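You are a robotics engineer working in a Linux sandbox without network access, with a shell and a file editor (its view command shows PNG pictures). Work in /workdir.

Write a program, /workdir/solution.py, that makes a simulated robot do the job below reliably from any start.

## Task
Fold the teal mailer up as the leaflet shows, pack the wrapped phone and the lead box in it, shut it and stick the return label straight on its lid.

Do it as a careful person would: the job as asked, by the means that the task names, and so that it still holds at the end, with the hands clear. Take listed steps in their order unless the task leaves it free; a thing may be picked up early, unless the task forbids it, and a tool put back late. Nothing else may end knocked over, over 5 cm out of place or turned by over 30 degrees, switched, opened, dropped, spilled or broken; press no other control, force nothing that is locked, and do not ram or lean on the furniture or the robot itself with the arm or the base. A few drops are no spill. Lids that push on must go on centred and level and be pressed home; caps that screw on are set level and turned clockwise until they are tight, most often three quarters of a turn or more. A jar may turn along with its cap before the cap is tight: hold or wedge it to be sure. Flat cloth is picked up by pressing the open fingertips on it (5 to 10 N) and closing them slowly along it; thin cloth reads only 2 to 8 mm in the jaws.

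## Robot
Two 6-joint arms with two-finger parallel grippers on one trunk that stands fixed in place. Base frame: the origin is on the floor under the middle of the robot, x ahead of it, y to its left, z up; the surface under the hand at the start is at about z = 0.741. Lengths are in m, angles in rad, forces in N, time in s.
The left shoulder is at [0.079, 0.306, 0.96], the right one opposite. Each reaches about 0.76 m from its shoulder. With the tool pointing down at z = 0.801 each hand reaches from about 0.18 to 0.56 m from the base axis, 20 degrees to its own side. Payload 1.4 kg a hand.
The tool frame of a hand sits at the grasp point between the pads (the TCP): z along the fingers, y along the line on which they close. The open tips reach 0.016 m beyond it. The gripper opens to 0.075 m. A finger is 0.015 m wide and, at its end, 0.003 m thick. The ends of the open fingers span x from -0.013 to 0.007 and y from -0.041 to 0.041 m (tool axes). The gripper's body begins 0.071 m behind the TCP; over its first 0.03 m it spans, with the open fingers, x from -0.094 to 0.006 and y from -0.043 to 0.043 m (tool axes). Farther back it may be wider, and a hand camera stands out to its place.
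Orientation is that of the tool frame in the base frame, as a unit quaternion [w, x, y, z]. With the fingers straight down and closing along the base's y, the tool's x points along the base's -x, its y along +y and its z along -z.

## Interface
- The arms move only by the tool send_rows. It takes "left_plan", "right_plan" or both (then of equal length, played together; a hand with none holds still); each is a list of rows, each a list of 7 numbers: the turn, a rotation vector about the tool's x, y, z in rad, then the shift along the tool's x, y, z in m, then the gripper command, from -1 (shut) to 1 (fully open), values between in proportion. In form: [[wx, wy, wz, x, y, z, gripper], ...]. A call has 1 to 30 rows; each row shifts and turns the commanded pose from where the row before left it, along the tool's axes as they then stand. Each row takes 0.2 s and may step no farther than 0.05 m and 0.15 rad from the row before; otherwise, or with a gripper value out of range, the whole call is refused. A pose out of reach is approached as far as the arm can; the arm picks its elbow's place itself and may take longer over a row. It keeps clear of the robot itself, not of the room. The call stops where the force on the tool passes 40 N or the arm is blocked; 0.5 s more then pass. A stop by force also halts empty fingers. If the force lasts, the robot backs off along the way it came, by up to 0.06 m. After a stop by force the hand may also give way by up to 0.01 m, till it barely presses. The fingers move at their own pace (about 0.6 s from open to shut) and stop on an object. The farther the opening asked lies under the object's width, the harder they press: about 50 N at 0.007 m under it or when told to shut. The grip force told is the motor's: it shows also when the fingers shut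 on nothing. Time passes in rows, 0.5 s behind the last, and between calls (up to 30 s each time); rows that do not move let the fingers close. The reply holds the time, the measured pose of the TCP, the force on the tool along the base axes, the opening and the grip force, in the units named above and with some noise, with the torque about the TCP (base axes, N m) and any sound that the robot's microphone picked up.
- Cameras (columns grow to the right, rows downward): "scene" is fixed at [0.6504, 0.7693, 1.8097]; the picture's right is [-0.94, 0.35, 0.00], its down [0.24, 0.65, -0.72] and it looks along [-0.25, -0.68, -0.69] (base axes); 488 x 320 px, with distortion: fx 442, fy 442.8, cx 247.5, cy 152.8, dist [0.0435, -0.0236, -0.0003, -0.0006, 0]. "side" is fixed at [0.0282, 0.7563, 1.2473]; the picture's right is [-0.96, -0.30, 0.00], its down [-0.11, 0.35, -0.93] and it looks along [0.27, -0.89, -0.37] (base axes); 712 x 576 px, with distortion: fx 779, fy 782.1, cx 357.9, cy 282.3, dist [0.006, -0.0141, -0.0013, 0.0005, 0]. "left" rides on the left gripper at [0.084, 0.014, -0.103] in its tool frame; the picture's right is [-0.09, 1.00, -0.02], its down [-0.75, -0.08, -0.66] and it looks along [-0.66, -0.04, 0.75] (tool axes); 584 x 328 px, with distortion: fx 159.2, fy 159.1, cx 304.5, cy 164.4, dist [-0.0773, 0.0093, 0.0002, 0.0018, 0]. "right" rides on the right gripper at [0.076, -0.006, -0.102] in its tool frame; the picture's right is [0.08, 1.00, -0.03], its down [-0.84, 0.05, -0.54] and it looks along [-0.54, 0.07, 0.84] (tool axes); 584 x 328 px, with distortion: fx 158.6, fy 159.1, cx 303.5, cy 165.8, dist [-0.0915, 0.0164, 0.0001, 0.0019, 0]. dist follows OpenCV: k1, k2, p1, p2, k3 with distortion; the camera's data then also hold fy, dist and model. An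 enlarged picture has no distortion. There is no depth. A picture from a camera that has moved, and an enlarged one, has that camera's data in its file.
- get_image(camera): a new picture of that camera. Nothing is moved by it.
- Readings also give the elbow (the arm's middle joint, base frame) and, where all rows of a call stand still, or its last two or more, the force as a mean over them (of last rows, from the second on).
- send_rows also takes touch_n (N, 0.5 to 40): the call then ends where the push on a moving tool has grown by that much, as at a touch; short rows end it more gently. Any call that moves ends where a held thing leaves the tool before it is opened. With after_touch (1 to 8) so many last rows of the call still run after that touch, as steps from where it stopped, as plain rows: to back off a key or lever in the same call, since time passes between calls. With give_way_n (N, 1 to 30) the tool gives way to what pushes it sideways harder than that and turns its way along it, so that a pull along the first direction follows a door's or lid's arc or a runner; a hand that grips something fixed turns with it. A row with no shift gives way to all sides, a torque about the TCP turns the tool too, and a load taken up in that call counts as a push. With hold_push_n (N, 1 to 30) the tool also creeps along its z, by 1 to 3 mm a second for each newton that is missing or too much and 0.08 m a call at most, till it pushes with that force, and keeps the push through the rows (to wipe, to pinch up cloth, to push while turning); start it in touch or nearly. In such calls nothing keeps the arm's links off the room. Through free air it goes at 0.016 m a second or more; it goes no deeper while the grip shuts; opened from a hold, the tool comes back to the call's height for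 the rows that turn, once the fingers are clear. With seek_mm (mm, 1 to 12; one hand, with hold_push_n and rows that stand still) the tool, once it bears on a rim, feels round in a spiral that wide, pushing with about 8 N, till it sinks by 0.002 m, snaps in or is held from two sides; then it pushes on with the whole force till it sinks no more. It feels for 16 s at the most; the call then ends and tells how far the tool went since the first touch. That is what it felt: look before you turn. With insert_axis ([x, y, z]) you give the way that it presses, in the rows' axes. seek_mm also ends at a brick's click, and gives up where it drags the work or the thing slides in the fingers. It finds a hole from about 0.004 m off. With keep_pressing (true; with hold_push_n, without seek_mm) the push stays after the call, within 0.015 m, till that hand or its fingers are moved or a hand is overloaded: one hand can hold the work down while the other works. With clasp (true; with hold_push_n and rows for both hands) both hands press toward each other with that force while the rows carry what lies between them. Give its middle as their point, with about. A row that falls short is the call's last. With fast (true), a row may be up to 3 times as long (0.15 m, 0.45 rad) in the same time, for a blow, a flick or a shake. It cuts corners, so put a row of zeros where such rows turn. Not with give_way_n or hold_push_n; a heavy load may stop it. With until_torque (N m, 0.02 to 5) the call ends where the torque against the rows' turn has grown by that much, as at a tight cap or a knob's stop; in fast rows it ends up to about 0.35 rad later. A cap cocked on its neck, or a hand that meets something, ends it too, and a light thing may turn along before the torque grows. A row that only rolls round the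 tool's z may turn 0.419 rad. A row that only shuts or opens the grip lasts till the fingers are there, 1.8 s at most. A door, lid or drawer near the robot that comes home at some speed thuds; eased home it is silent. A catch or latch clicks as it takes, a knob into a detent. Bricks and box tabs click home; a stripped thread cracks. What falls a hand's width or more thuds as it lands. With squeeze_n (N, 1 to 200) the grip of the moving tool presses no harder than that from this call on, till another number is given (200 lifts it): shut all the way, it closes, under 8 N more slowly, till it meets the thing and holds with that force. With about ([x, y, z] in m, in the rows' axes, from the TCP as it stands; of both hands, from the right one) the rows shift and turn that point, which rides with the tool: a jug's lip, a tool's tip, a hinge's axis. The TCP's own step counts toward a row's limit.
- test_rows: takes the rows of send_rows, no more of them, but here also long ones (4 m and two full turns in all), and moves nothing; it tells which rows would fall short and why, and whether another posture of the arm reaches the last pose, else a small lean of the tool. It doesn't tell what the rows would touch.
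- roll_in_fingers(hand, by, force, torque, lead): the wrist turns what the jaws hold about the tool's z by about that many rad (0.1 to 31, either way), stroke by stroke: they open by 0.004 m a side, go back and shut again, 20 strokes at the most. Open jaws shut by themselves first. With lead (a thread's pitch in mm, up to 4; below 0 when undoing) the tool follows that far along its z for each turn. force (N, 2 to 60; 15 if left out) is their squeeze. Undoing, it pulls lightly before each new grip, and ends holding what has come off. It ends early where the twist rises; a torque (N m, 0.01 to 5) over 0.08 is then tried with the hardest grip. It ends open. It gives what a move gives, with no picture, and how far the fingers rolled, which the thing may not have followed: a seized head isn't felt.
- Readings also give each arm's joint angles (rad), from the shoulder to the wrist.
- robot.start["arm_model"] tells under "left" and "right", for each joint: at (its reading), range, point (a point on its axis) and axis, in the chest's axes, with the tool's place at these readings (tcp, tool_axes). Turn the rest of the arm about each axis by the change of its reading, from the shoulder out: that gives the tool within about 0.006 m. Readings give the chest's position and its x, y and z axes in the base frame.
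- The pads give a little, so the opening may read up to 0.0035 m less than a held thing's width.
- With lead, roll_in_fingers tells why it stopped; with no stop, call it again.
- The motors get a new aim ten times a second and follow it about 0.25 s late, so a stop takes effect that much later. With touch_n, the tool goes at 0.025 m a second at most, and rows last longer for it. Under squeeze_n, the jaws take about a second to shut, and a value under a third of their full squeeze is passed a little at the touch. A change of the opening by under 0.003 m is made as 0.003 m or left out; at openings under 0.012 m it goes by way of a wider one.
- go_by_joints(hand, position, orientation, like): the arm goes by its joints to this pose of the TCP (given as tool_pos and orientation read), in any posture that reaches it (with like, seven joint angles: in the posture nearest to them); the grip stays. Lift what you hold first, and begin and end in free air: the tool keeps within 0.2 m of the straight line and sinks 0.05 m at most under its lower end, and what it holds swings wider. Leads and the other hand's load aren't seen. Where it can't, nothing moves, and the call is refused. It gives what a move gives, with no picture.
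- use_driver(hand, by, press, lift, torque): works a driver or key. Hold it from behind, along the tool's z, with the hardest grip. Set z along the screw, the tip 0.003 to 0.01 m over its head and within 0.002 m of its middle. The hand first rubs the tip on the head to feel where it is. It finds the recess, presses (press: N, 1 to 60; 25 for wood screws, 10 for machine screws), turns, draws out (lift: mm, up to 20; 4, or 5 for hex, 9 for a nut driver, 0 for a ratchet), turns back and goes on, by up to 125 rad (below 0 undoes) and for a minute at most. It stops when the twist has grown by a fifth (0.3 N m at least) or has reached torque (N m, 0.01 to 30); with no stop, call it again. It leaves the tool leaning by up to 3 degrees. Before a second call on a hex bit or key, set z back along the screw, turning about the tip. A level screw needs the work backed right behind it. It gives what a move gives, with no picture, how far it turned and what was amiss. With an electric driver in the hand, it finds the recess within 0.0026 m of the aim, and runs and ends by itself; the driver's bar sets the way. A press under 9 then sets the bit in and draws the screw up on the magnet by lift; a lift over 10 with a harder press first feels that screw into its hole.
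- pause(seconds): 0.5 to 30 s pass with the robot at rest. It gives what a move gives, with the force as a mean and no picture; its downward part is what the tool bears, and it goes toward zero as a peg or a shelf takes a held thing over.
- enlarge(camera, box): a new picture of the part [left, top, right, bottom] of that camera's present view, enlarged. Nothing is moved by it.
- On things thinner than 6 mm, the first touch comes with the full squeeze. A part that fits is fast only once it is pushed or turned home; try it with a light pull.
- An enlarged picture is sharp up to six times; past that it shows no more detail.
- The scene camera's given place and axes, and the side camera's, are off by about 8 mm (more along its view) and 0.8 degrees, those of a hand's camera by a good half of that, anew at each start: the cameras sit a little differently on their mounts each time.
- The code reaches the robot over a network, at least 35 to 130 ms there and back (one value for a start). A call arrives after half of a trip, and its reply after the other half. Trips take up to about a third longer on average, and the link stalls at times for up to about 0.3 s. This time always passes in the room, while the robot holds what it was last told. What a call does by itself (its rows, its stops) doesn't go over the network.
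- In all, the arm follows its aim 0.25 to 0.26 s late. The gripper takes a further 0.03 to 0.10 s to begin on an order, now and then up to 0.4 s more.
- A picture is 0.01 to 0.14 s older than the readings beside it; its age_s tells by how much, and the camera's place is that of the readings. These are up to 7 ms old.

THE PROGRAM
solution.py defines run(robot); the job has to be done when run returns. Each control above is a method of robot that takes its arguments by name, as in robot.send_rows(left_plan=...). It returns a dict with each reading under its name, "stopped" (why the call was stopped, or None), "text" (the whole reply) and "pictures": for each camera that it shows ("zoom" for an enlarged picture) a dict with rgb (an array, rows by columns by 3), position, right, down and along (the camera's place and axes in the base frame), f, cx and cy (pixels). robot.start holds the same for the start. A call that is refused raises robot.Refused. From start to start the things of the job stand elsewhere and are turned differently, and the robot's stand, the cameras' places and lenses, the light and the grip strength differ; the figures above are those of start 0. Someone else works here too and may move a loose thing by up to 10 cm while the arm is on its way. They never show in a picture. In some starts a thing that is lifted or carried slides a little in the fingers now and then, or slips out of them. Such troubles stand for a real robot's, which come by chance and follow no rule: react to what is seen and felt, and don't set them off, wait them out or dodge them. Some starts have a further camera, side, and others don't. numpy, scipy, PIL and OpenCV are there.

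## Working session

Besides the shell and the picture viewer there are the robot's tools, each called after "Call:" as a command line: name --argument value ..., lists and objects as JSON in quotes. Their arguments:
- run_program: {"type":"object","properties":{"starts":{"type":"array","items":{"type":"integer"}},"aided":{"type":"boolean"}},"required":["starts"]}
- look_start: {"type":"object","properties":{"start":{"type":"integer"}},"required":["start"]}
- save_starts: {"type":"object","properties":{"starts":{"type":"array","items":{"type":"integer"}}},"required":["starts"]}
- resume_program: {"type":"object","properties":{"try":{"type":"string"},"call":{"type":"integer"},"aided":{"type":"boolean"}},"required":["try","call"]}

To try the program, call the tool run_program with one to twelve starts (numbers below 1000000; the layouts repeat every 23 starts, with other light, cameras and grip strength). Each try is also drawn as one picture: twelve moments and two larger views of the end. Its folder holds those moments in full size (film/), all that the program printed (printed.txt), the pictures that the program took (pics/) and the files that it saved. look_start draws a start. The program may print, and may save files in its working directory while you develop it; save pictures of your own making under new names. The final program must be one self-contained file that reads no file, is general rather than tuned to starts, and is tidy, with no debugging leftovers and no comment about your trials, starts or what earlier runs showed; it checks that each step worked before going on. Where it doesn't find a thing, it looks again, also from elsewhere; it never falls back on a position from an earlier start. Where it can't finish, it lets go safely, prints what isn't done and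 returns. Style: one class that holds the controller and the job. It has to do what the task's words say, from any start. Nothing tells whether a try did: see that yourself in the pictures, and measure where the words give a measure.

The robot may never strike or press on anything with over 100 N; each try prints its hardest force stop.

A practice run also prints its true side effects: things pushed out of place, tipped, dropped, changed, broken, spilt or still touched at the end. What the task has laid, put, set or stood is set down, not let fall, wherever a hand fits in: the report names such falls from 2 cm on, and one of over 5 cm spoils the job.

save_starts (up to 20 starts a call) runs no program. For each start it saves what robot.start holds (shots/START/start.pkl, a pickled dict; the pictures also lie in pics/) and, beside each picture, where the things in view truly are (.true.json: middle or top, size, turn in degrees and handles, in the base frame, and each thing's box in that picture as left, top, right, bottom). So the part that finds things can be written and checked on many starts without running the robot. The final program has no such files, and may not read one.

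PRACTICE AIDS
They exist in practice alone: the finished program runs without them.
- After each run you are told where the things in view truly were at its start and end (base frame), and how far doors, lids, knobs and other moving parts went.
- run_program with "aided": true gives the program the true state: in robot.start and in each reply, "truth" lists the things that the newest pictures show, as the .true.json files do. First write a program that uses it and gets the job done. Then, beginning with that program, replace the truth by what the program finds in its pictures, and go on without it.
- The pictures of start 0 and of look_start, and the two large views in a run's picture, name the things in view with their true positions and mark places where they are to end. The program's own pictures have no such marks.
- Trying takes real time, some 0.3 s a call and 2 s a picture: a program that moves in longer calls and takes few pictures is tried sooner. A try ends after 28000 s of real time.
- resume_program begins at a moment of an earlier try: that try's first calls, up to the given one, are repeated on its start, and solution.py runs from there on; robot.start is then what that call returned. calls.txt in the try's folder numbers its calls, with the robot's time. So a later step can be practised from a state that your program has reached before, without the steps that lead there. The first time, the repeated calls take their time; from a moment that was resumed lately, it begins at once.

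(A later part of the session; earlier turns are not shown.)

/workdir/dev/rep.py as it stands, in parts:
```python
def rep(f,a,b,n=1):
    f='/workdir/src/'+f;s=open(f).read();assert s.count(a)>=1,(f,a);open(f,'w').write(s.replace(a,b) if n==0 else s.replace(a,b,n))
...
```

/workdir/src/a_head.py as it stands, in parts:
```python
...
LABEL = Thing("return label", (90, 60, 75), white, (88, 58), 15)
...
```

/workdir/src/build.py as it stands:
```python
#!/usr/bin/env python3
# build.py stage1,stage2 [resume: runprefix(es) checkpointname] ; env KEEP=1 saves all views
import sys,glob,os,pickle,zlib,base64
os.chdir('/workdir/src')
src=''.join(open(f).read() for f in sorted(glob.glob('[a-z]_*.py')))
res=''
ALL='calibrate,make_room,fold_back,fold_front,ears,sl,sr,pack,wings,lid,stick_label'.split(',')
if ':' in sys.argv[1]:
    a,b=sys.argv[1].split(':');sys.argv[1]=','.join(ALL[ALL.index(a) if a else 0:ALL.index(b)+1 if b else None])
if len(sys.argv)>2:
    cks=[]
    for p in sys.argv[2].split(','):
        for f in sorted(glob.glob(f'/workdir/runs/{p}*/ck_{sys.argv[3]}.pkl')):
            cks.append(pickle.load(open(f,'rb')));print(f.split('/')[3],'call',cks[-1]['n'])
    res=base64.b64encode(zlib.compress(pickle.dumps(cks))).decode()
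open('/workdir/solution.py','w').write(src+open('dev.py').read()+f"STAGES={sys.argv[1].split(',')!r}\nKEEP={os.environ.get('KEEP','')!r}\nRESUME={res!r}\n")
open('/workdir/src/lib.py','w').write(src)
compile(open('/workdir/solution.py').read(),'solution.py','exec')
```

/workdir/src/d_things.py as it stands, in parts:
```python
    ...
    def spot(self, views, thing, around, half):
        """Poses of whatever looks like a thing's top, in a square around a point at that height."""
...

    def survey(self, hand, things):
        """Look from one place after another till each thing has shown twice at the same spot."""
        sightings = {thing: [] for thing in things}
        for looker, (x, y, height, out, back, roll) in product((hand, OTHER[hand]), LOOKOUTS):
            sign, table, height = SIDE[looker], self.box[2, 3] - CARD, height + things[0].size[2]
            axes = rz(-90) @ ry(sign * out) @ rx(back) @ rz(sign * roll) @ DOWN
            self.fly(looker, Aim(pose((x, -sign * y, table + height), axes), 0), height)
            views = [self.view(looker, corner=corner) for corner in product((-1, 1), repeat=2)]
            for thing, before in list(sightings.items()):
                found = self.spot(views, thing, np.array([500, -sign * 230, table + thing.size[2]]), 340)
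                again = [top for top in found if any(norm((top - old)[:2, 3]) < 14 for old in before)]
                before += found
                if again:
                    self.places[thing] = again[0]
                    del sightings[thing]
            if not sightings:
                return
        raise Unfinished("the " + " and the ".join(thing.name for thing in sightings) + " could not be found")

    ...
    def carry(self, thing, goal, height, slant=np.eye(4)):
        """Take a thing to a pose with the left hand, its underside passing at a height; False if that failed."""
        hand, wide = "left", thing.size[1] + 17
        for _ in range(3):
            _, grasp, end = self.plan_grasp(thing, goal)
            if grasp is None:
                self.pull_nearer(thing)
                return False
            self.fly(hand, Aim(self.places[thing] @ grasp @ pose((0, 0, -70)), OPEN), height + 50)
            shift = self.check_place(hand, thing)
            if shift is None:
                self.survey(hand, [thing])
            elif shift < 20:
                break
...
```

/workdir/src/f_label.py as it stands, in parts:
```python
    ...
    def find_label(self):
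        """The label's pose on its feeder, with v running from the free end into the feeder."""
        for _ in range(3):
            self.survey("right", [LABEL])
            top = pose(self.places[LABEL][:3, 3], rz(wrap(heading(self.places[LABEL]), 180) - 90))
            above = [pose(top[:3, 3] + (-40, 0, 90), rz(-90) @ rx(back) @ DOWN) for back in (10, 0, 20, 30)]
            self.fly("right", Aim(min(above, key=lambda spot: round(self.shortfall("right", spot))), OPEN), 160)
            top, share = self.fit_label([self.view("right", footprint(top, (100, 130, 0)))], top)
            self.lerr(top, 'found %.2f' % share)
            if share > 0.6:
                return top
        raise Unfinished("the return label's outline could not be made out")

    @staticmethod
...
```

```bash
cd /workdir/src; cat dev.py x_exp.py off.py rep.py; cat ../dev/S ../dev/L ../dev/M
```

```text
# ================================================================ development harness
import pickle, base64, zlib, time, sys, traceback
np.set_printoptions(suppress=True, linewidth=220, precision=1)
OUT = open('out.txt', 'w')
def vec(a, d=0): return '(' + ','.join('%.*f' % (d, x) for x in a) + ')'
def short(n): return ''.join(w[0] for w in n.split()) if 'wing' not in n else n[0]+'W'
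STRICT = True
class Spy:
    def __init__(s, robot): s.r = robot; s.n = 0; s.truth = {}; s.fresh = set(); s.take(robot.start); s.t = robot.start['time_s']
    def take(s, r, moved=True):
        if moved: s.fresh = set()
        for t in r.get('truth', []):
            n = t['name'].replace('teal mailer ', ''); s.truth[n] = t; s.fresh.add(n)
    def __getattr__(s, k):
        f = getattr(s.r, k)
        if k in ('start', 'Refused'): return f
        def g(**kw):
            r = f(**kw); s.n += 1; s.take(r, k not in ('enlarge', 'get_image', 'test_rows')); s.t = r.get('time_s', s.t)
            if k in ('send_rows', 'go_by_joints', 'pause'):
                extra = [l for l in r['text'].split('\n') if not l.startswith(('left_', 'right_', 'chest', 'time_s')) and ('joints allow' not in l or 'reach' in l or 'lean' in l) and not l.startswith('stops so far')]
                extra += [l[-90:] for l in r['text'].split('\n') if l not in extra and re.search('click|thud|sound|heard|crack', l)]
                if extra: print('  !! call', s.n, 't%.0f' % s.t, [a for a in kw if 'plan' in a], 'STOP' if r['stopped'] else '', ' '.join(extra).replace('out of reach, approached as far as the arm can','short').replace('; the commanded pose is now the measured one','')[:330], file=OUT, flush=True)
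                if r['stopped'] and STRICT and 'left the tool' not in r['text']: raise RuntimeError('force stop')
            return r
        return g
class Dev(Packer):
    saved = []
    def note(s, *a): print('[%d t%.0f c%.0f]' % (s.robot.n, s.robot.t, time.process_time()), *a, file=OUT, flush=True)
    def true_box(s):
        m = s.robot.truth['teal mailer']; return pose(1e3*np.array(m['centre']), rz(m['yaw']))
    def report(s, tag='', names=()):
        R = s.robot
        f = ' '.join('%s=%.0f%s' % (short(n), s.folds[n], '(%.0f)' % R.truth[n]['now'] if n in R.fresh else '') for n in NAMES[1:] if n in names or n in ('front wall','back wall') and s.folds[n] or abs(s.ang(n)-s.folds[n]) > 7)
        e = ''
        if 'teal mailer' in R.fresh:
            if not hasattr(s, 'G'): s.G = s.box[:3, 3] - s.true_box()[:3, 3]; s.note('gauge', s.G)
            e = 'err %s %.1f tilt %s' % ((s.box[:2, 3] - s.G[:2] - s.true_box()[:2, 3]).round(), heading(s.box) - heading(s.true_box()), R.truth['teal mailer']['tilt'])
        s.note(tag, s.box[:2, 3].round(), '%.1f' % heading(s.box), e, f)
    def interpret(s, views, ranges, or_else=()):
        before = dict(G=getattr(s,'G',None), box=s.box, folds=dict(s.folds), ranges=ranges, or_else=or_else, n=s.robot.n, views=[(v.pose, v.f, v.centre, cv2.imencode('.png', v.rgb.round().astype(np.uint8))[1]) for v in views], truth={n: s.robot.truth[n] for n in s.robot.fresh})
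        r = Packer.interpret(s, views, ranges, or_else)
        pickle.dump(dict(before, after=(s.box, s.folds)), open('look%04d.pkl' % s.robot.n, 'wb'))
        s.report('look %d %.2f' % (r.count, r.share), ranges)
        if r.share < .3 or any(abs(s.folds[n] - s.ang(n)) > 30 for n in NAMES[1:]): s.note('?? MISREAD')
        return r
    def view(s, hand, points=None, corner=None):
        v = Packer.view(s, hand, points, corner)
        if KEEP: pickle.dump(dict(view=(v.pose, v.f, v.centre, cv2.imencode('.png', v.rgb.round().astype(np.uint8))[1]), box=s.box, folds=s.folds, truth=s.robot.truth), open('view%04d.pkl' % s.robot.n, 'wb'))
        return v
    def move_both(s, paths, speed=100):
        r = Packer.move_both(s, paths, speed)
        for h in paths:
            a = s.arms[h]
            print(SIDE[h], norm(a.push), *a.joints.round(4), *s.read_joints(h), *a.sense.round(2), *s.error_terms(h, a.joints, a.sense)[1].round(2), file=open('lag.txt', 'a'))
        return r
    def where(s, hand, tag='', finger=0):
        m = [SIDE[hand], 1, 1]; B = inv(s.box)
        s.note(tag, hand[0], vec(apply(B @ s.tip(hand), (0, -SIDE[hand]*finger*500*s.reply[hand+'_finger_gap'], 0))*m, 1), 'miss', vec(B[:3, :3] @ (s.tip(hand) - s.arms[hand].goal)[:3, 3]*m), 'rot %.0f' % np.degrees(norm(untwist(inv(s.tip(hand)) @ s.arms[hand].goal)[3:])), 'F', vec(B[:3, :3] @ s.reply[hand+'_ft_force']*m), 'gap %.1f' % (1e3*s.reply[hand+'_finger_gap']),
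               ' '.join('%s=%.0f' % (short(n), s.robot.truth[n]['now']) for n in NAMES[1:] if n in s.robot.fresh and abs(s.robot.truth[n]['now']) > 2))
    def pad(s, hand, finger=1): return apply(inv(s.box) @ s.tip(hand), (0, -SIDE[hand]*finger*500*s.reply[hand+'_finger_gap'], 0))*[SIDE[hand], 1, 1]
    def ang(s, n): return s.robot.truth[n]['now'] if n in s.robot.fresh else np.nan
    def things(s):
        s.note('things', *['%s %s %.0f err %s %.0f%s' % (t.name[:4], vec(p[:2, 3]), heading(p), vec(p[:2, 3] - s.G[:2] - 1e3*np.array(s.robot.truth[t.name]['centre'][:2])), wrap(heading(p) - s.robot.truth[t.name]['yaw'], 90), '' if t.name in s.robot.fresh else '?') for t, p in s.places.items() if t.name in s.robot.truth])
    def shot(s, cam='side', half=170, p=None, save=True):
        S = s.cams.get(cam)
        if S is None: return
        q = apply(inv(s.camera_pose(S)), apply(s.box, (0, 20, 60)) if p is None else p); u = S['f']*q[:2]/q[2] + (S['cx'], S['cy']); k = half*S['f']/q[2]; H, W = S['shape']
        r = s.robot.enlarge(camera=cam, box=[int(max(0, u[0]-k*W/H)), int(max(0, u[1]-k)), int(min(W, u[0]+k*W/H)), int(min(H, u[1]+k))])
        if save: cv2.imwrite('s%04d.png' % s.robot.n, r['pictures']['zoom']['rgb'][..., ::-1])
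    def peek(s, tag='', *names):
        s.shot(); s.shot('scene', save=False); R = s.robot
        for h in HANDS:
            if not {'front wall','back wall'} <= R.fresh: R.get_image(camera=h)
        B = inv(s.box); m = R.truth['teal mailer']
        loc = lambda n: vec(apply(B, 1e3*np.array(R.truth[n]['centre']) + s.G)) if n in R.fresh else '?'
        s.note(tag, loc('teal mailer'), 'yaw %.0f tilt %s' % (m['yaw'] - heading(s.box), m['tilt']), *[short(n) + loc(n) for n in names], *['%s=%.0f' % (short(n), R.truth[n]['now']) for n in NAMES[1:] if n in R.fresh and abs(R.truth[n]['now']) > 2 and (abs(R.truth[n]['now'] - s.folds[n]) > 6 or n in NAMES[1:3])])
    def snap(s, hand, points=None):
        v = s.view(hand, points); cv2.imwrite('s%04d.png' % s.robot.n, np.uint8(v.rgb[::-1, ::-1, ::-1]))
    def see(s, hand, tag='', finger=0):
        s.peek(); s.robot.fresh = set(); s.where(hand, tag, finger)
    def ok(s, x): assert x
    def adopt(s):
        s.peek('adopt'); m = s.true_box(); s.box = pose(np.r_[m[:2, 3] + s.G[:2], s.box[2, 3]], m[:3, :3])
        for n in NAMES[1:]: s.folds[n] = s.robot.truth[n]['now'] if n in s.robot.fresh else s.folds[n]
    def checkpoint(s, name):
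        d = {k: v for k, v in s.__dict__.items() if k not in ('robot', 'reply')}; d['places'] = {t.name: p for t, p in s.places.items()}
        pickle.dump(dict(d=d, n=s.robot.n, key=s.reply['left_joint angles']+s.reply['right_joint angles']), open('ck_%s.pkl' % name, 'wb')); s.note('== checkpoint', name, 'call', s.robot.n)
def run(robot):
    spy = Spy(robot); stages = STAGES
    if RESUME:
        key = np.array(robot.start['left_joint angles']+robot.start['right_joint angles'])
        ck = min(pickle.loads(zlib.decompress(base64.b64decode(RESUME))), key=lambda c: abs(key-c['key']).max())
        job = Dev.__new__(Dev); job.__dict__.update(ck['d']); job.robot = spy; job.reply = robot.start; spy.n = ck['n']; job.clicks = 0
        for a in job.arms.values(): a.sent = getattr(a, 'sent', a.joints + a.sense*DEAD_BAND)
        job.places = {t: ck['d']['places'][t.name] for t in (PHONE, LEAD_BOX, LABEL) if t.name in ck['d'].get('places', {})}
    else:
        job = Dev(spy); job.cams = {k: dict({a: b for a, b in v.items() if a != 'rgb'}, shape=v['rgb'].shape[:2]) for k, v in robot.start['pictures'].items()}
    try:
        for name in stages:
            getattr(job, name)(); job.wait(0.5); job.checkpoint(name)
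    except Exception:
        job.note('FAILED', repr(sys.exc_info()[1]), [(f.name, f.lineno) for f in traceback.extract_tb(sys.exc_info()[2])][1:])

        job.wait(0.5)
        for n in NAMES[1:]: job.folds[n] = spy.truth[n]['now'] if n in spy.truth else job.folds[n]
        job.checkpoint('fail')

    def lerr(self,top,tag=''):
        t=self.robot.truth['return label'];T=pose(1e3*np.array(t['centre'])+self.G,rz(t['yaw']));self.note(tag,'label err',vec((inv(T)@top)[:3,3],1),'%.1f'%wrap(heading(top)-t['yaw']),'' if 'return label' in self.robot.fresh else '?')

    def lab(self,tag,cam='side'):
        self.shot(cam,55,apply(self.box,(20,-10,65)),False);self.shot('scene',save=False);t=self.robot.truth['return label'];m=self.robot.truth['lid']
        self.note(tag,'label',vec(apply(inv(self.box),1e3*np.array(t['centre'])+self.G)),'%.0f'%(t['yaw']-heading(self.box)),'tilt',t['tilt'],t['foot_top_z'],'lid',vec(apply(inv(self.box),1e3*np.array(m['centre'])+self.G)),m['now'])

import pickle,glob,sys,numpy as np,cv2
sys.path.insert(0,'/workdir/src')
from lib import *
from rep import *
np.set_printoptions(suppress=True, linewidth=220, precision=1)
def job(run,name):
    f=sorted(glob.glob(f'/workdir/runs/{run}*/ck_{name}.pkl'))[0]
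    j=Packer.__new__(Packer);j.__dict__.update(pickle.load(open(f,'rb'))['d']);j.note=print;return j
def mkview(t):
    rgb=cv2.imdecode(t[3],1).astype(np.float32);return View(t[0],t[1],t[2],rgb,*Packer.find_teal(rgb))
G=np.array(list(product(np.arange(-208,210,6.),np.arange(-112,280,6.),[0])));G=np.vstack([G[panel_at(G)<255],EDGES.place-0.6*EDGES.outward]);GP=panel_at(G);G,GP=G[GP<255],GP[GP<255]
def skin(j,folds=None):
    f=(j.box@panel_frames(folds or j.folds))[GP];return np.einsum('nij,nj->ni',f[:,:3,:3],G)+f[:,:3,3]
def sbox(p,lo,hi):
    b=abs(p-np.add(lo,hi)/2)-np.subtract(hi,lo)/2;return norm(np.maximum(b,0),axis=1)+np.minimum(b.max(1),0)
def sdf(T,gap,pts):
    p=apply(inv(T),pts);d=-p[:,2];Z=[0,14,28,47,61,70,86]
    e=np.interp(d,Z,[-6,-18,-30,-47,-70,-98,-98]);t=np.minimum(np.interp(d,Z,[2.3,4.5,6.7,14,20,24,24]),max(43-gap/2,12));y=abs(p[:,1])-gap/2
    b=np.c_[np.maximum(p[:,0]-6,(e-p[:,0])*.72),np.maximum(-y if gap>1 else -9,(y-t)*.97),np.maximum(-d,d-86)]
    cyl=np.c_[norm(p[:,:2]-(-44,0),axis=1)-32,abs(d-160)-55]
    S=lambda b:norm(np.maximum(b,0),axis=1)+np.minimum(b.max(1),0)
    return dict(fin=S(b),body=np.minimum(sbox(p,(-98,-43,-108),(6,43,-86)),S(cyl)),cam=np.minimum(sbox(p,(70,-25,-150),(103,25,-112)),sbox(p,(-20,-6,-140),(75,6,-125))))
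def short(n): return ''.join(w[0] for w in n.split()) if 'wing' not in n else n[0]+'W'
def cmd(j,h,a,s=1):
    q=j.solve(h,a.pose);return j.chain(h,q+s*np.array(a.push)@j.jacobian(h,q)[:3]/STIFFNESS)
def apart(j,h,a,b,modes=((0,0),(1,1))):
    R=[]
    for s,t in modes:
        A,B=cmd(j,h,a,s),cmd(j,OTHER[h],b,t)
        seg=lambda P:np.vstack([np.linspace(a,b,12) for a,b in zip(P[2:],P[3:])])
        R.append((min(d.min() for d in sdf(B[0],b.gap,j.bulk(Aim(A[0],a.gap))).values()),norm(seg(A[1])[:,None]-seg(B[1]),axis=2).min()))
    return np.min(R,axis=0)
def rate(j,hand,aim,folds=None,lim=8):
    """short text of what is tight at an aim"""
    out=[];gap=aim.gap or 0
    s=j.shortfall(hand,aim.pose,aim.push)
    if s>.6: out.append('REACH%.0f'%s)
    B=j.bulk(Aim(aim.pose,gap));h=B[2*len(FINGER):,2].min()-j.box[2,3]
    if h<32: out.append('table%.0f'%h)
    for k,d in sdf(aim.pose,gap,skin(j,folds)).items():
        for i,n in enumerate(NAMES):
            m=d[GP==i].min()
            if m<(lim if k!='fin' else lim/2): out.append('%s/%s%.0f'%(k[0],short(n),m))
    o=j.arms[OTHER[hand]];m,k=apart(j,hand,Aim(aim.pose,gap,aim.push),Aim(o.goal,o.gap,o.push))
    if m<25: out.append('OTHER%.0f'%m)
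    if k<100: out.append('ARMS%.0f'%k)
    return ' '.join(out)
class Dry(Packer):
    def read_joints(s,h): return s.arms[h].joints
    def send(s,p): return True
    def wait(s,t): pass
    def squeeze(s,h,f,gap=0):
        s.arms[h].gap=gap;return 1.8
    def shot(s,*a,**k): pass
    def where(s,*a,**k): pass
    snap=report=things=peek=see=checkpoint=where
    def ang(s,n): return 0
    def opening(s,h): return s.arms[h].gap
    def look(s,*names,**k):
        for n in names: s.folds[n]=88
    def settle(s,*a): pass
    def against(s,hand,name,angle,*a,**k):
        r=Packer.against(s,hand,name,angle,*a,**k);i0=NAMES.index(name);p=apply(inv(s.box@panel_frames({**s.folds,name:angle})[i0]),s.bulk(r)[:2*len(FINGER)]);p=p[panel_at(p)==i0];s.touch[r.pose.tobytes()]=abs(p[p[:,2].argmax(),:2]).round();s.memo[r.pose.tobytes()]={name:angle};return r
    def track(s,hand,aim,count):
        m=s.memo.get(aim.pose.tobytes(),{})
        r=rate(s,hand,Aim(aim.pose,s.arms[hand].gap if aim.gap is None else aim.gap),{**s.folds,**m},s.lim)
        if r and r!=s.last: print(' ',hand[0],(apply(inv(s.box),aim.pose[:3,3])*(SIDE[hand],1,1)).round().astype(int),*[round(x) for x in m.values()],r,s.touch.get(aim.pose.tobytes(),''))
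        s.last=r
        try: return Packer.track(s,hand,aim,count)
        except Unfinished: s.arms[hand].goal=aim.pose;s.arms[hand].joints=s.solve(hand,aim.pose);print('  UNREACHABLE');return []
def dry(run,name,X=400,Y=0,yaw=-90,**folds):
    j=job(run,name);j.__class__=Dry;j.memo={};j.touch={};j.lim=8;j.note=lambda *a:0;j.last='';j.box=pose((X,Y,j.box[2,3]),rz(yaw))
    for n in NAMES: j.folds[n]=folds.get(short(n),0)
    for h,a in j.arms.items(): a.goal=j.rest_pose(h);a.joints=j.solve(h,a.goal);a.push=np.zeros(3);a.astray=False
    return j
def overlay(j,views,w=520,crop=True):
    r=[]
    for v in views:
        im=np.clip(v.rgb*1.25,0,255).astype(np.uint8)[...,::-1].copy();im[v.vote==0]=im[v.vote==0]//2+(60,0,60);k=3;im=cv2.resize(im,None,fx=k,fy=k)
        px=j.visible_edges(v,j.box,j.folds)[1]
        for p in px: cv2.circle(im,tuple(np.int32(p*k+1).tolist()),2,(0,0,255),-1)
        if crop and len(px):
            c=(px.min(0)+px.max(0))/2*k;h=(np.ptp(px,axis=0)/(1,.7)).max()*k*.58
            im=cv2.getRectSubPix(im,(int(2*h),int(1.4*h)),tuple(c))
        r.append(cv2.resize(im[::-1,::-1],(w,int(.7*w)),interpolation=cv2.INTER_AREA))
    return np.hstack(r)
def relook(code):
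    a,b,c=code.split('/');d=pickle.load(open(f'/workdir/runs/{a}_start{b}/look{int(c):04d}.pkl','rb'))
    j=Packer.__new__(Packer);j.locked=d.get('locked',set());j.box=d['box'];j.folds=dict(d['folds']);V=[mkview(v) for v in d['views']];j.found=j.interpret(V,list(d['ranges']));return j,V,d

import json
def pics(run):
    R=[]
    for f in sorted(glob.glob(f'/workdir/runs/{run}/pics/*_zoom.json'),key=lambda f:int(f.split('/')[-1].split('_')[0])):
        c=json.load(open(f));c['n']=int(f.split('/')[-1].split('_')[0]);c['file']=f[:-4]+'png';R.append(c)
    return R
def picview(c):
    rgb=cv2.GaussianBlur(cv2.imread(c['file'])[...,::-1].astype(np.float32),(0,0),.7)
    return View(Packer.camera_pose(c),c['f'],np.array([c['cx'],c['cy']]),rgb,None,None)
def surveys(run):
    P=pics(run);R=[];k=0
    while k<len(P)-3:
        if all(P[k+i]['n']==P[k]['n']+i and norm(np.subtract(P[k+i]['position'],P[k]['position']))<.002 for i in range(4)): R.append(P[k:k+4]);k+=4
        else: k+=1
    return R
def ortho(views,around,half):
    steps=np.arange(-half,half+1.);grid=np.dstack([*np.meshgrid(steps,steps),np.zeros((len(steps),)*2)])+around
    return cv2.GaussianBlur(np.max([Packer.sample(v.rgb,Packer.project(v,grid),0) for v in views],axis=0),(0,0),.7)
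def rep(f,a,b,n=1):
    f='/workdir/src/'+f;s=open(f).read();assert s.count(a)>=1,(f,a);open(f,'w').write(s.replace(a,b) if n==0 else s.replace(a,b,n))
def setdef(f,name,text):
    import re
    f='/workdir/src/'+f;s=open(f).read();m=re.search(r'^    def %s\(.*?(?=^    def |^    @|^    # ---|\Z)'%name,s,re.S|re.M)
    text=text.strip('\n')+'\n'
    open(f,'w').write(s[:m.start()]+text+('\n' if m.end()<len(s) else '')+s[m.end():] if m else s.rstrip('\n')+'\n\n'+text)
#!/bin/bash
# S run from to [width]: compact part of a run's log
for d in /workdir/runs/$1; do echo "# ${d##*/}"; sed -n "${2:+/checkpoint $2/}${2:-1},/checkpoint $3/p" $d/out.txt 2>/dev/null >/dev/null; if [ -z "$2" ]; then A=1; else A="/checkpoint $2/"; fi; sed -n "$A,/checkpoint ${3:-zzz}/p" $d/out.txt | grep -v "checkpoint\|MISREAD\|left the tool" | sed 's/ tilt 0//; s/ t[0-9]* c[0-9]*\]/]/; s/rot [0-9] //; s/err \[[-0-3. ]*\] -\?0.[0-9] //' | grep -E "${4:-.}" | cut -c1-${5:-150}; done
#!/usr/bin/env python3
# L [nlines] [cols] [width] [run prefix]: out.txt of the last run(s) and a montage of its s*.png
import sys,glob,os,cv2,numpy as np
a=sys.argv[1:]+[None]*4;n=int(a[0] or 60);cols=int(a[1] or 4);w=int(a[2] or 330)
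pre=a[3] or os.path.basename(sorted(glob.glob('/workdir/runs/*'))[-1]).split('_')[0]+'_'
fs=[]
for d in sorted(glob.glob(f'/workdir/runs/{pre}*')):
    print('#',os.path.basename(d))
    if os.path.exists(d+'/out.txt') and n: print(''.join(l[:250].rstrip()+'\n' for l in open(d+'/out.txt').readlines()[-n:]),end='')
    fs+=sorted(glob.glob(d+'/s[0-9]*.png'))
if fs:
    h=int(w*.72);M=np.zeros(((len(fs)+cols-1)//cols*h,min(cols,len(fs))*w,3),np.uint8)
    for k,f in enumerate(fs):
        i=cv2.imread(f);s=min(w/i.shape[1],h/i.shape[0]);i=cv2.resize(i,(int(i.shape[1]*s),int(i.shape[0]*s)),interpolation=cv2.INTER_AREA)
        for c,t in (((0,0,0),3),((0,255,255),1)): cv2.putText(i,f.split('start')[1].split('/')[0]+':'+f[-8:-4].lstrip('0'),(3,14),0,.45,c,t)
        M[k//cols*h:k//cols*h+i.shape[0],k%cols*w:k%cols*w+i.shape[1]]=i
    cv2.imwrite('/workdir/view/a.png',M[:1500])
#!/usr/bin/env python3
# M run cols width n1 n2 ...: montage of the s*.png nearest before the given calls
import sys,glob,cv2,numpy as np
run,cols,w=sys.argv[1],int(sys.argv[2]),int(sys.argv[3]);fs=[]
for a in sys.argv[4:]:
    r=run
    if ':' in a: s,a=a.split(':');r=run+'_start'+s+'/'
    al=sorted(glob.glob(f'/workdir/runs/{r}*/s[0-9]*.png'.replace('/*/','/') if r.endswith('/') else f'/workdir/runs/{r}*/s[0-9]*.png'))
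    fs.append([f for f in al if int(f[-8:-4])<=int(a)][-1])
h=int(w*.75);M=np.zeros(((len(fs)+cols-1)//cols*h,min(cols,len(fs))*w,3),np.uint8)
for k,f in enumerate(fs):
    i=cv2.imread(f);s=min(w/i.shape[1],h/i.shape[0]);i=cv2.resize(i,(int(i.shape[1]*s),int(i.shape[0]*s)),interpolation=cv2.INTER_AREA)
    for c,t in (((0,0,0),3),((0,255,255),1)): cv2.putText(i,f.split('start')[1].split('/')[0]+':'+f[-8:-4].lstrip('0'),(3,14),0,.45,c,t)
    M[k//cols*h:k//cols*h+i.shape[0],k%cols*w:k%cols*w+i.shape[1]]=i
cv2.imwrite('/workdir/view/a.png',M)
```

```bash
cd /workdir/src; python3 - <<'E'
from rep import *
rep('d_things.py','''    def survey(self, hand, things):
        """Look from one place after another till each thing has shown twice at the same spot."""''','''    def survey(self, hand, things, rejected=()):
        """Look from one place after another till each thing has shown twice at a spot that is not a rejected one."""''')
rep('d_things.py','''                again = [top for top in found if any(norm((top - old)[:2, 3]) < 14 for old in before)]''','''                found = [top for top in found if all(norm((top - old)[:2, 3]) > 25 for old in rejected)]
                again = [top for top in found if any(norm((top - old)[:2, 3]) < 14 for old in before)]''')
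rep('f_label.py','''        for _ in range(3):
            self.survey("right", [LABEL])
''','''        doubted = []
        for _ in range(4):
            self.survey("right", [LABEL], doubted[1:])
''')
rep('f_label.py','''            if share > 0.6:
                return top
''','''            if share > 0.6:
                return top
            doubted.append(self.places[LABEL])
''')
E
./build.py :
```

```text
(no output)
```

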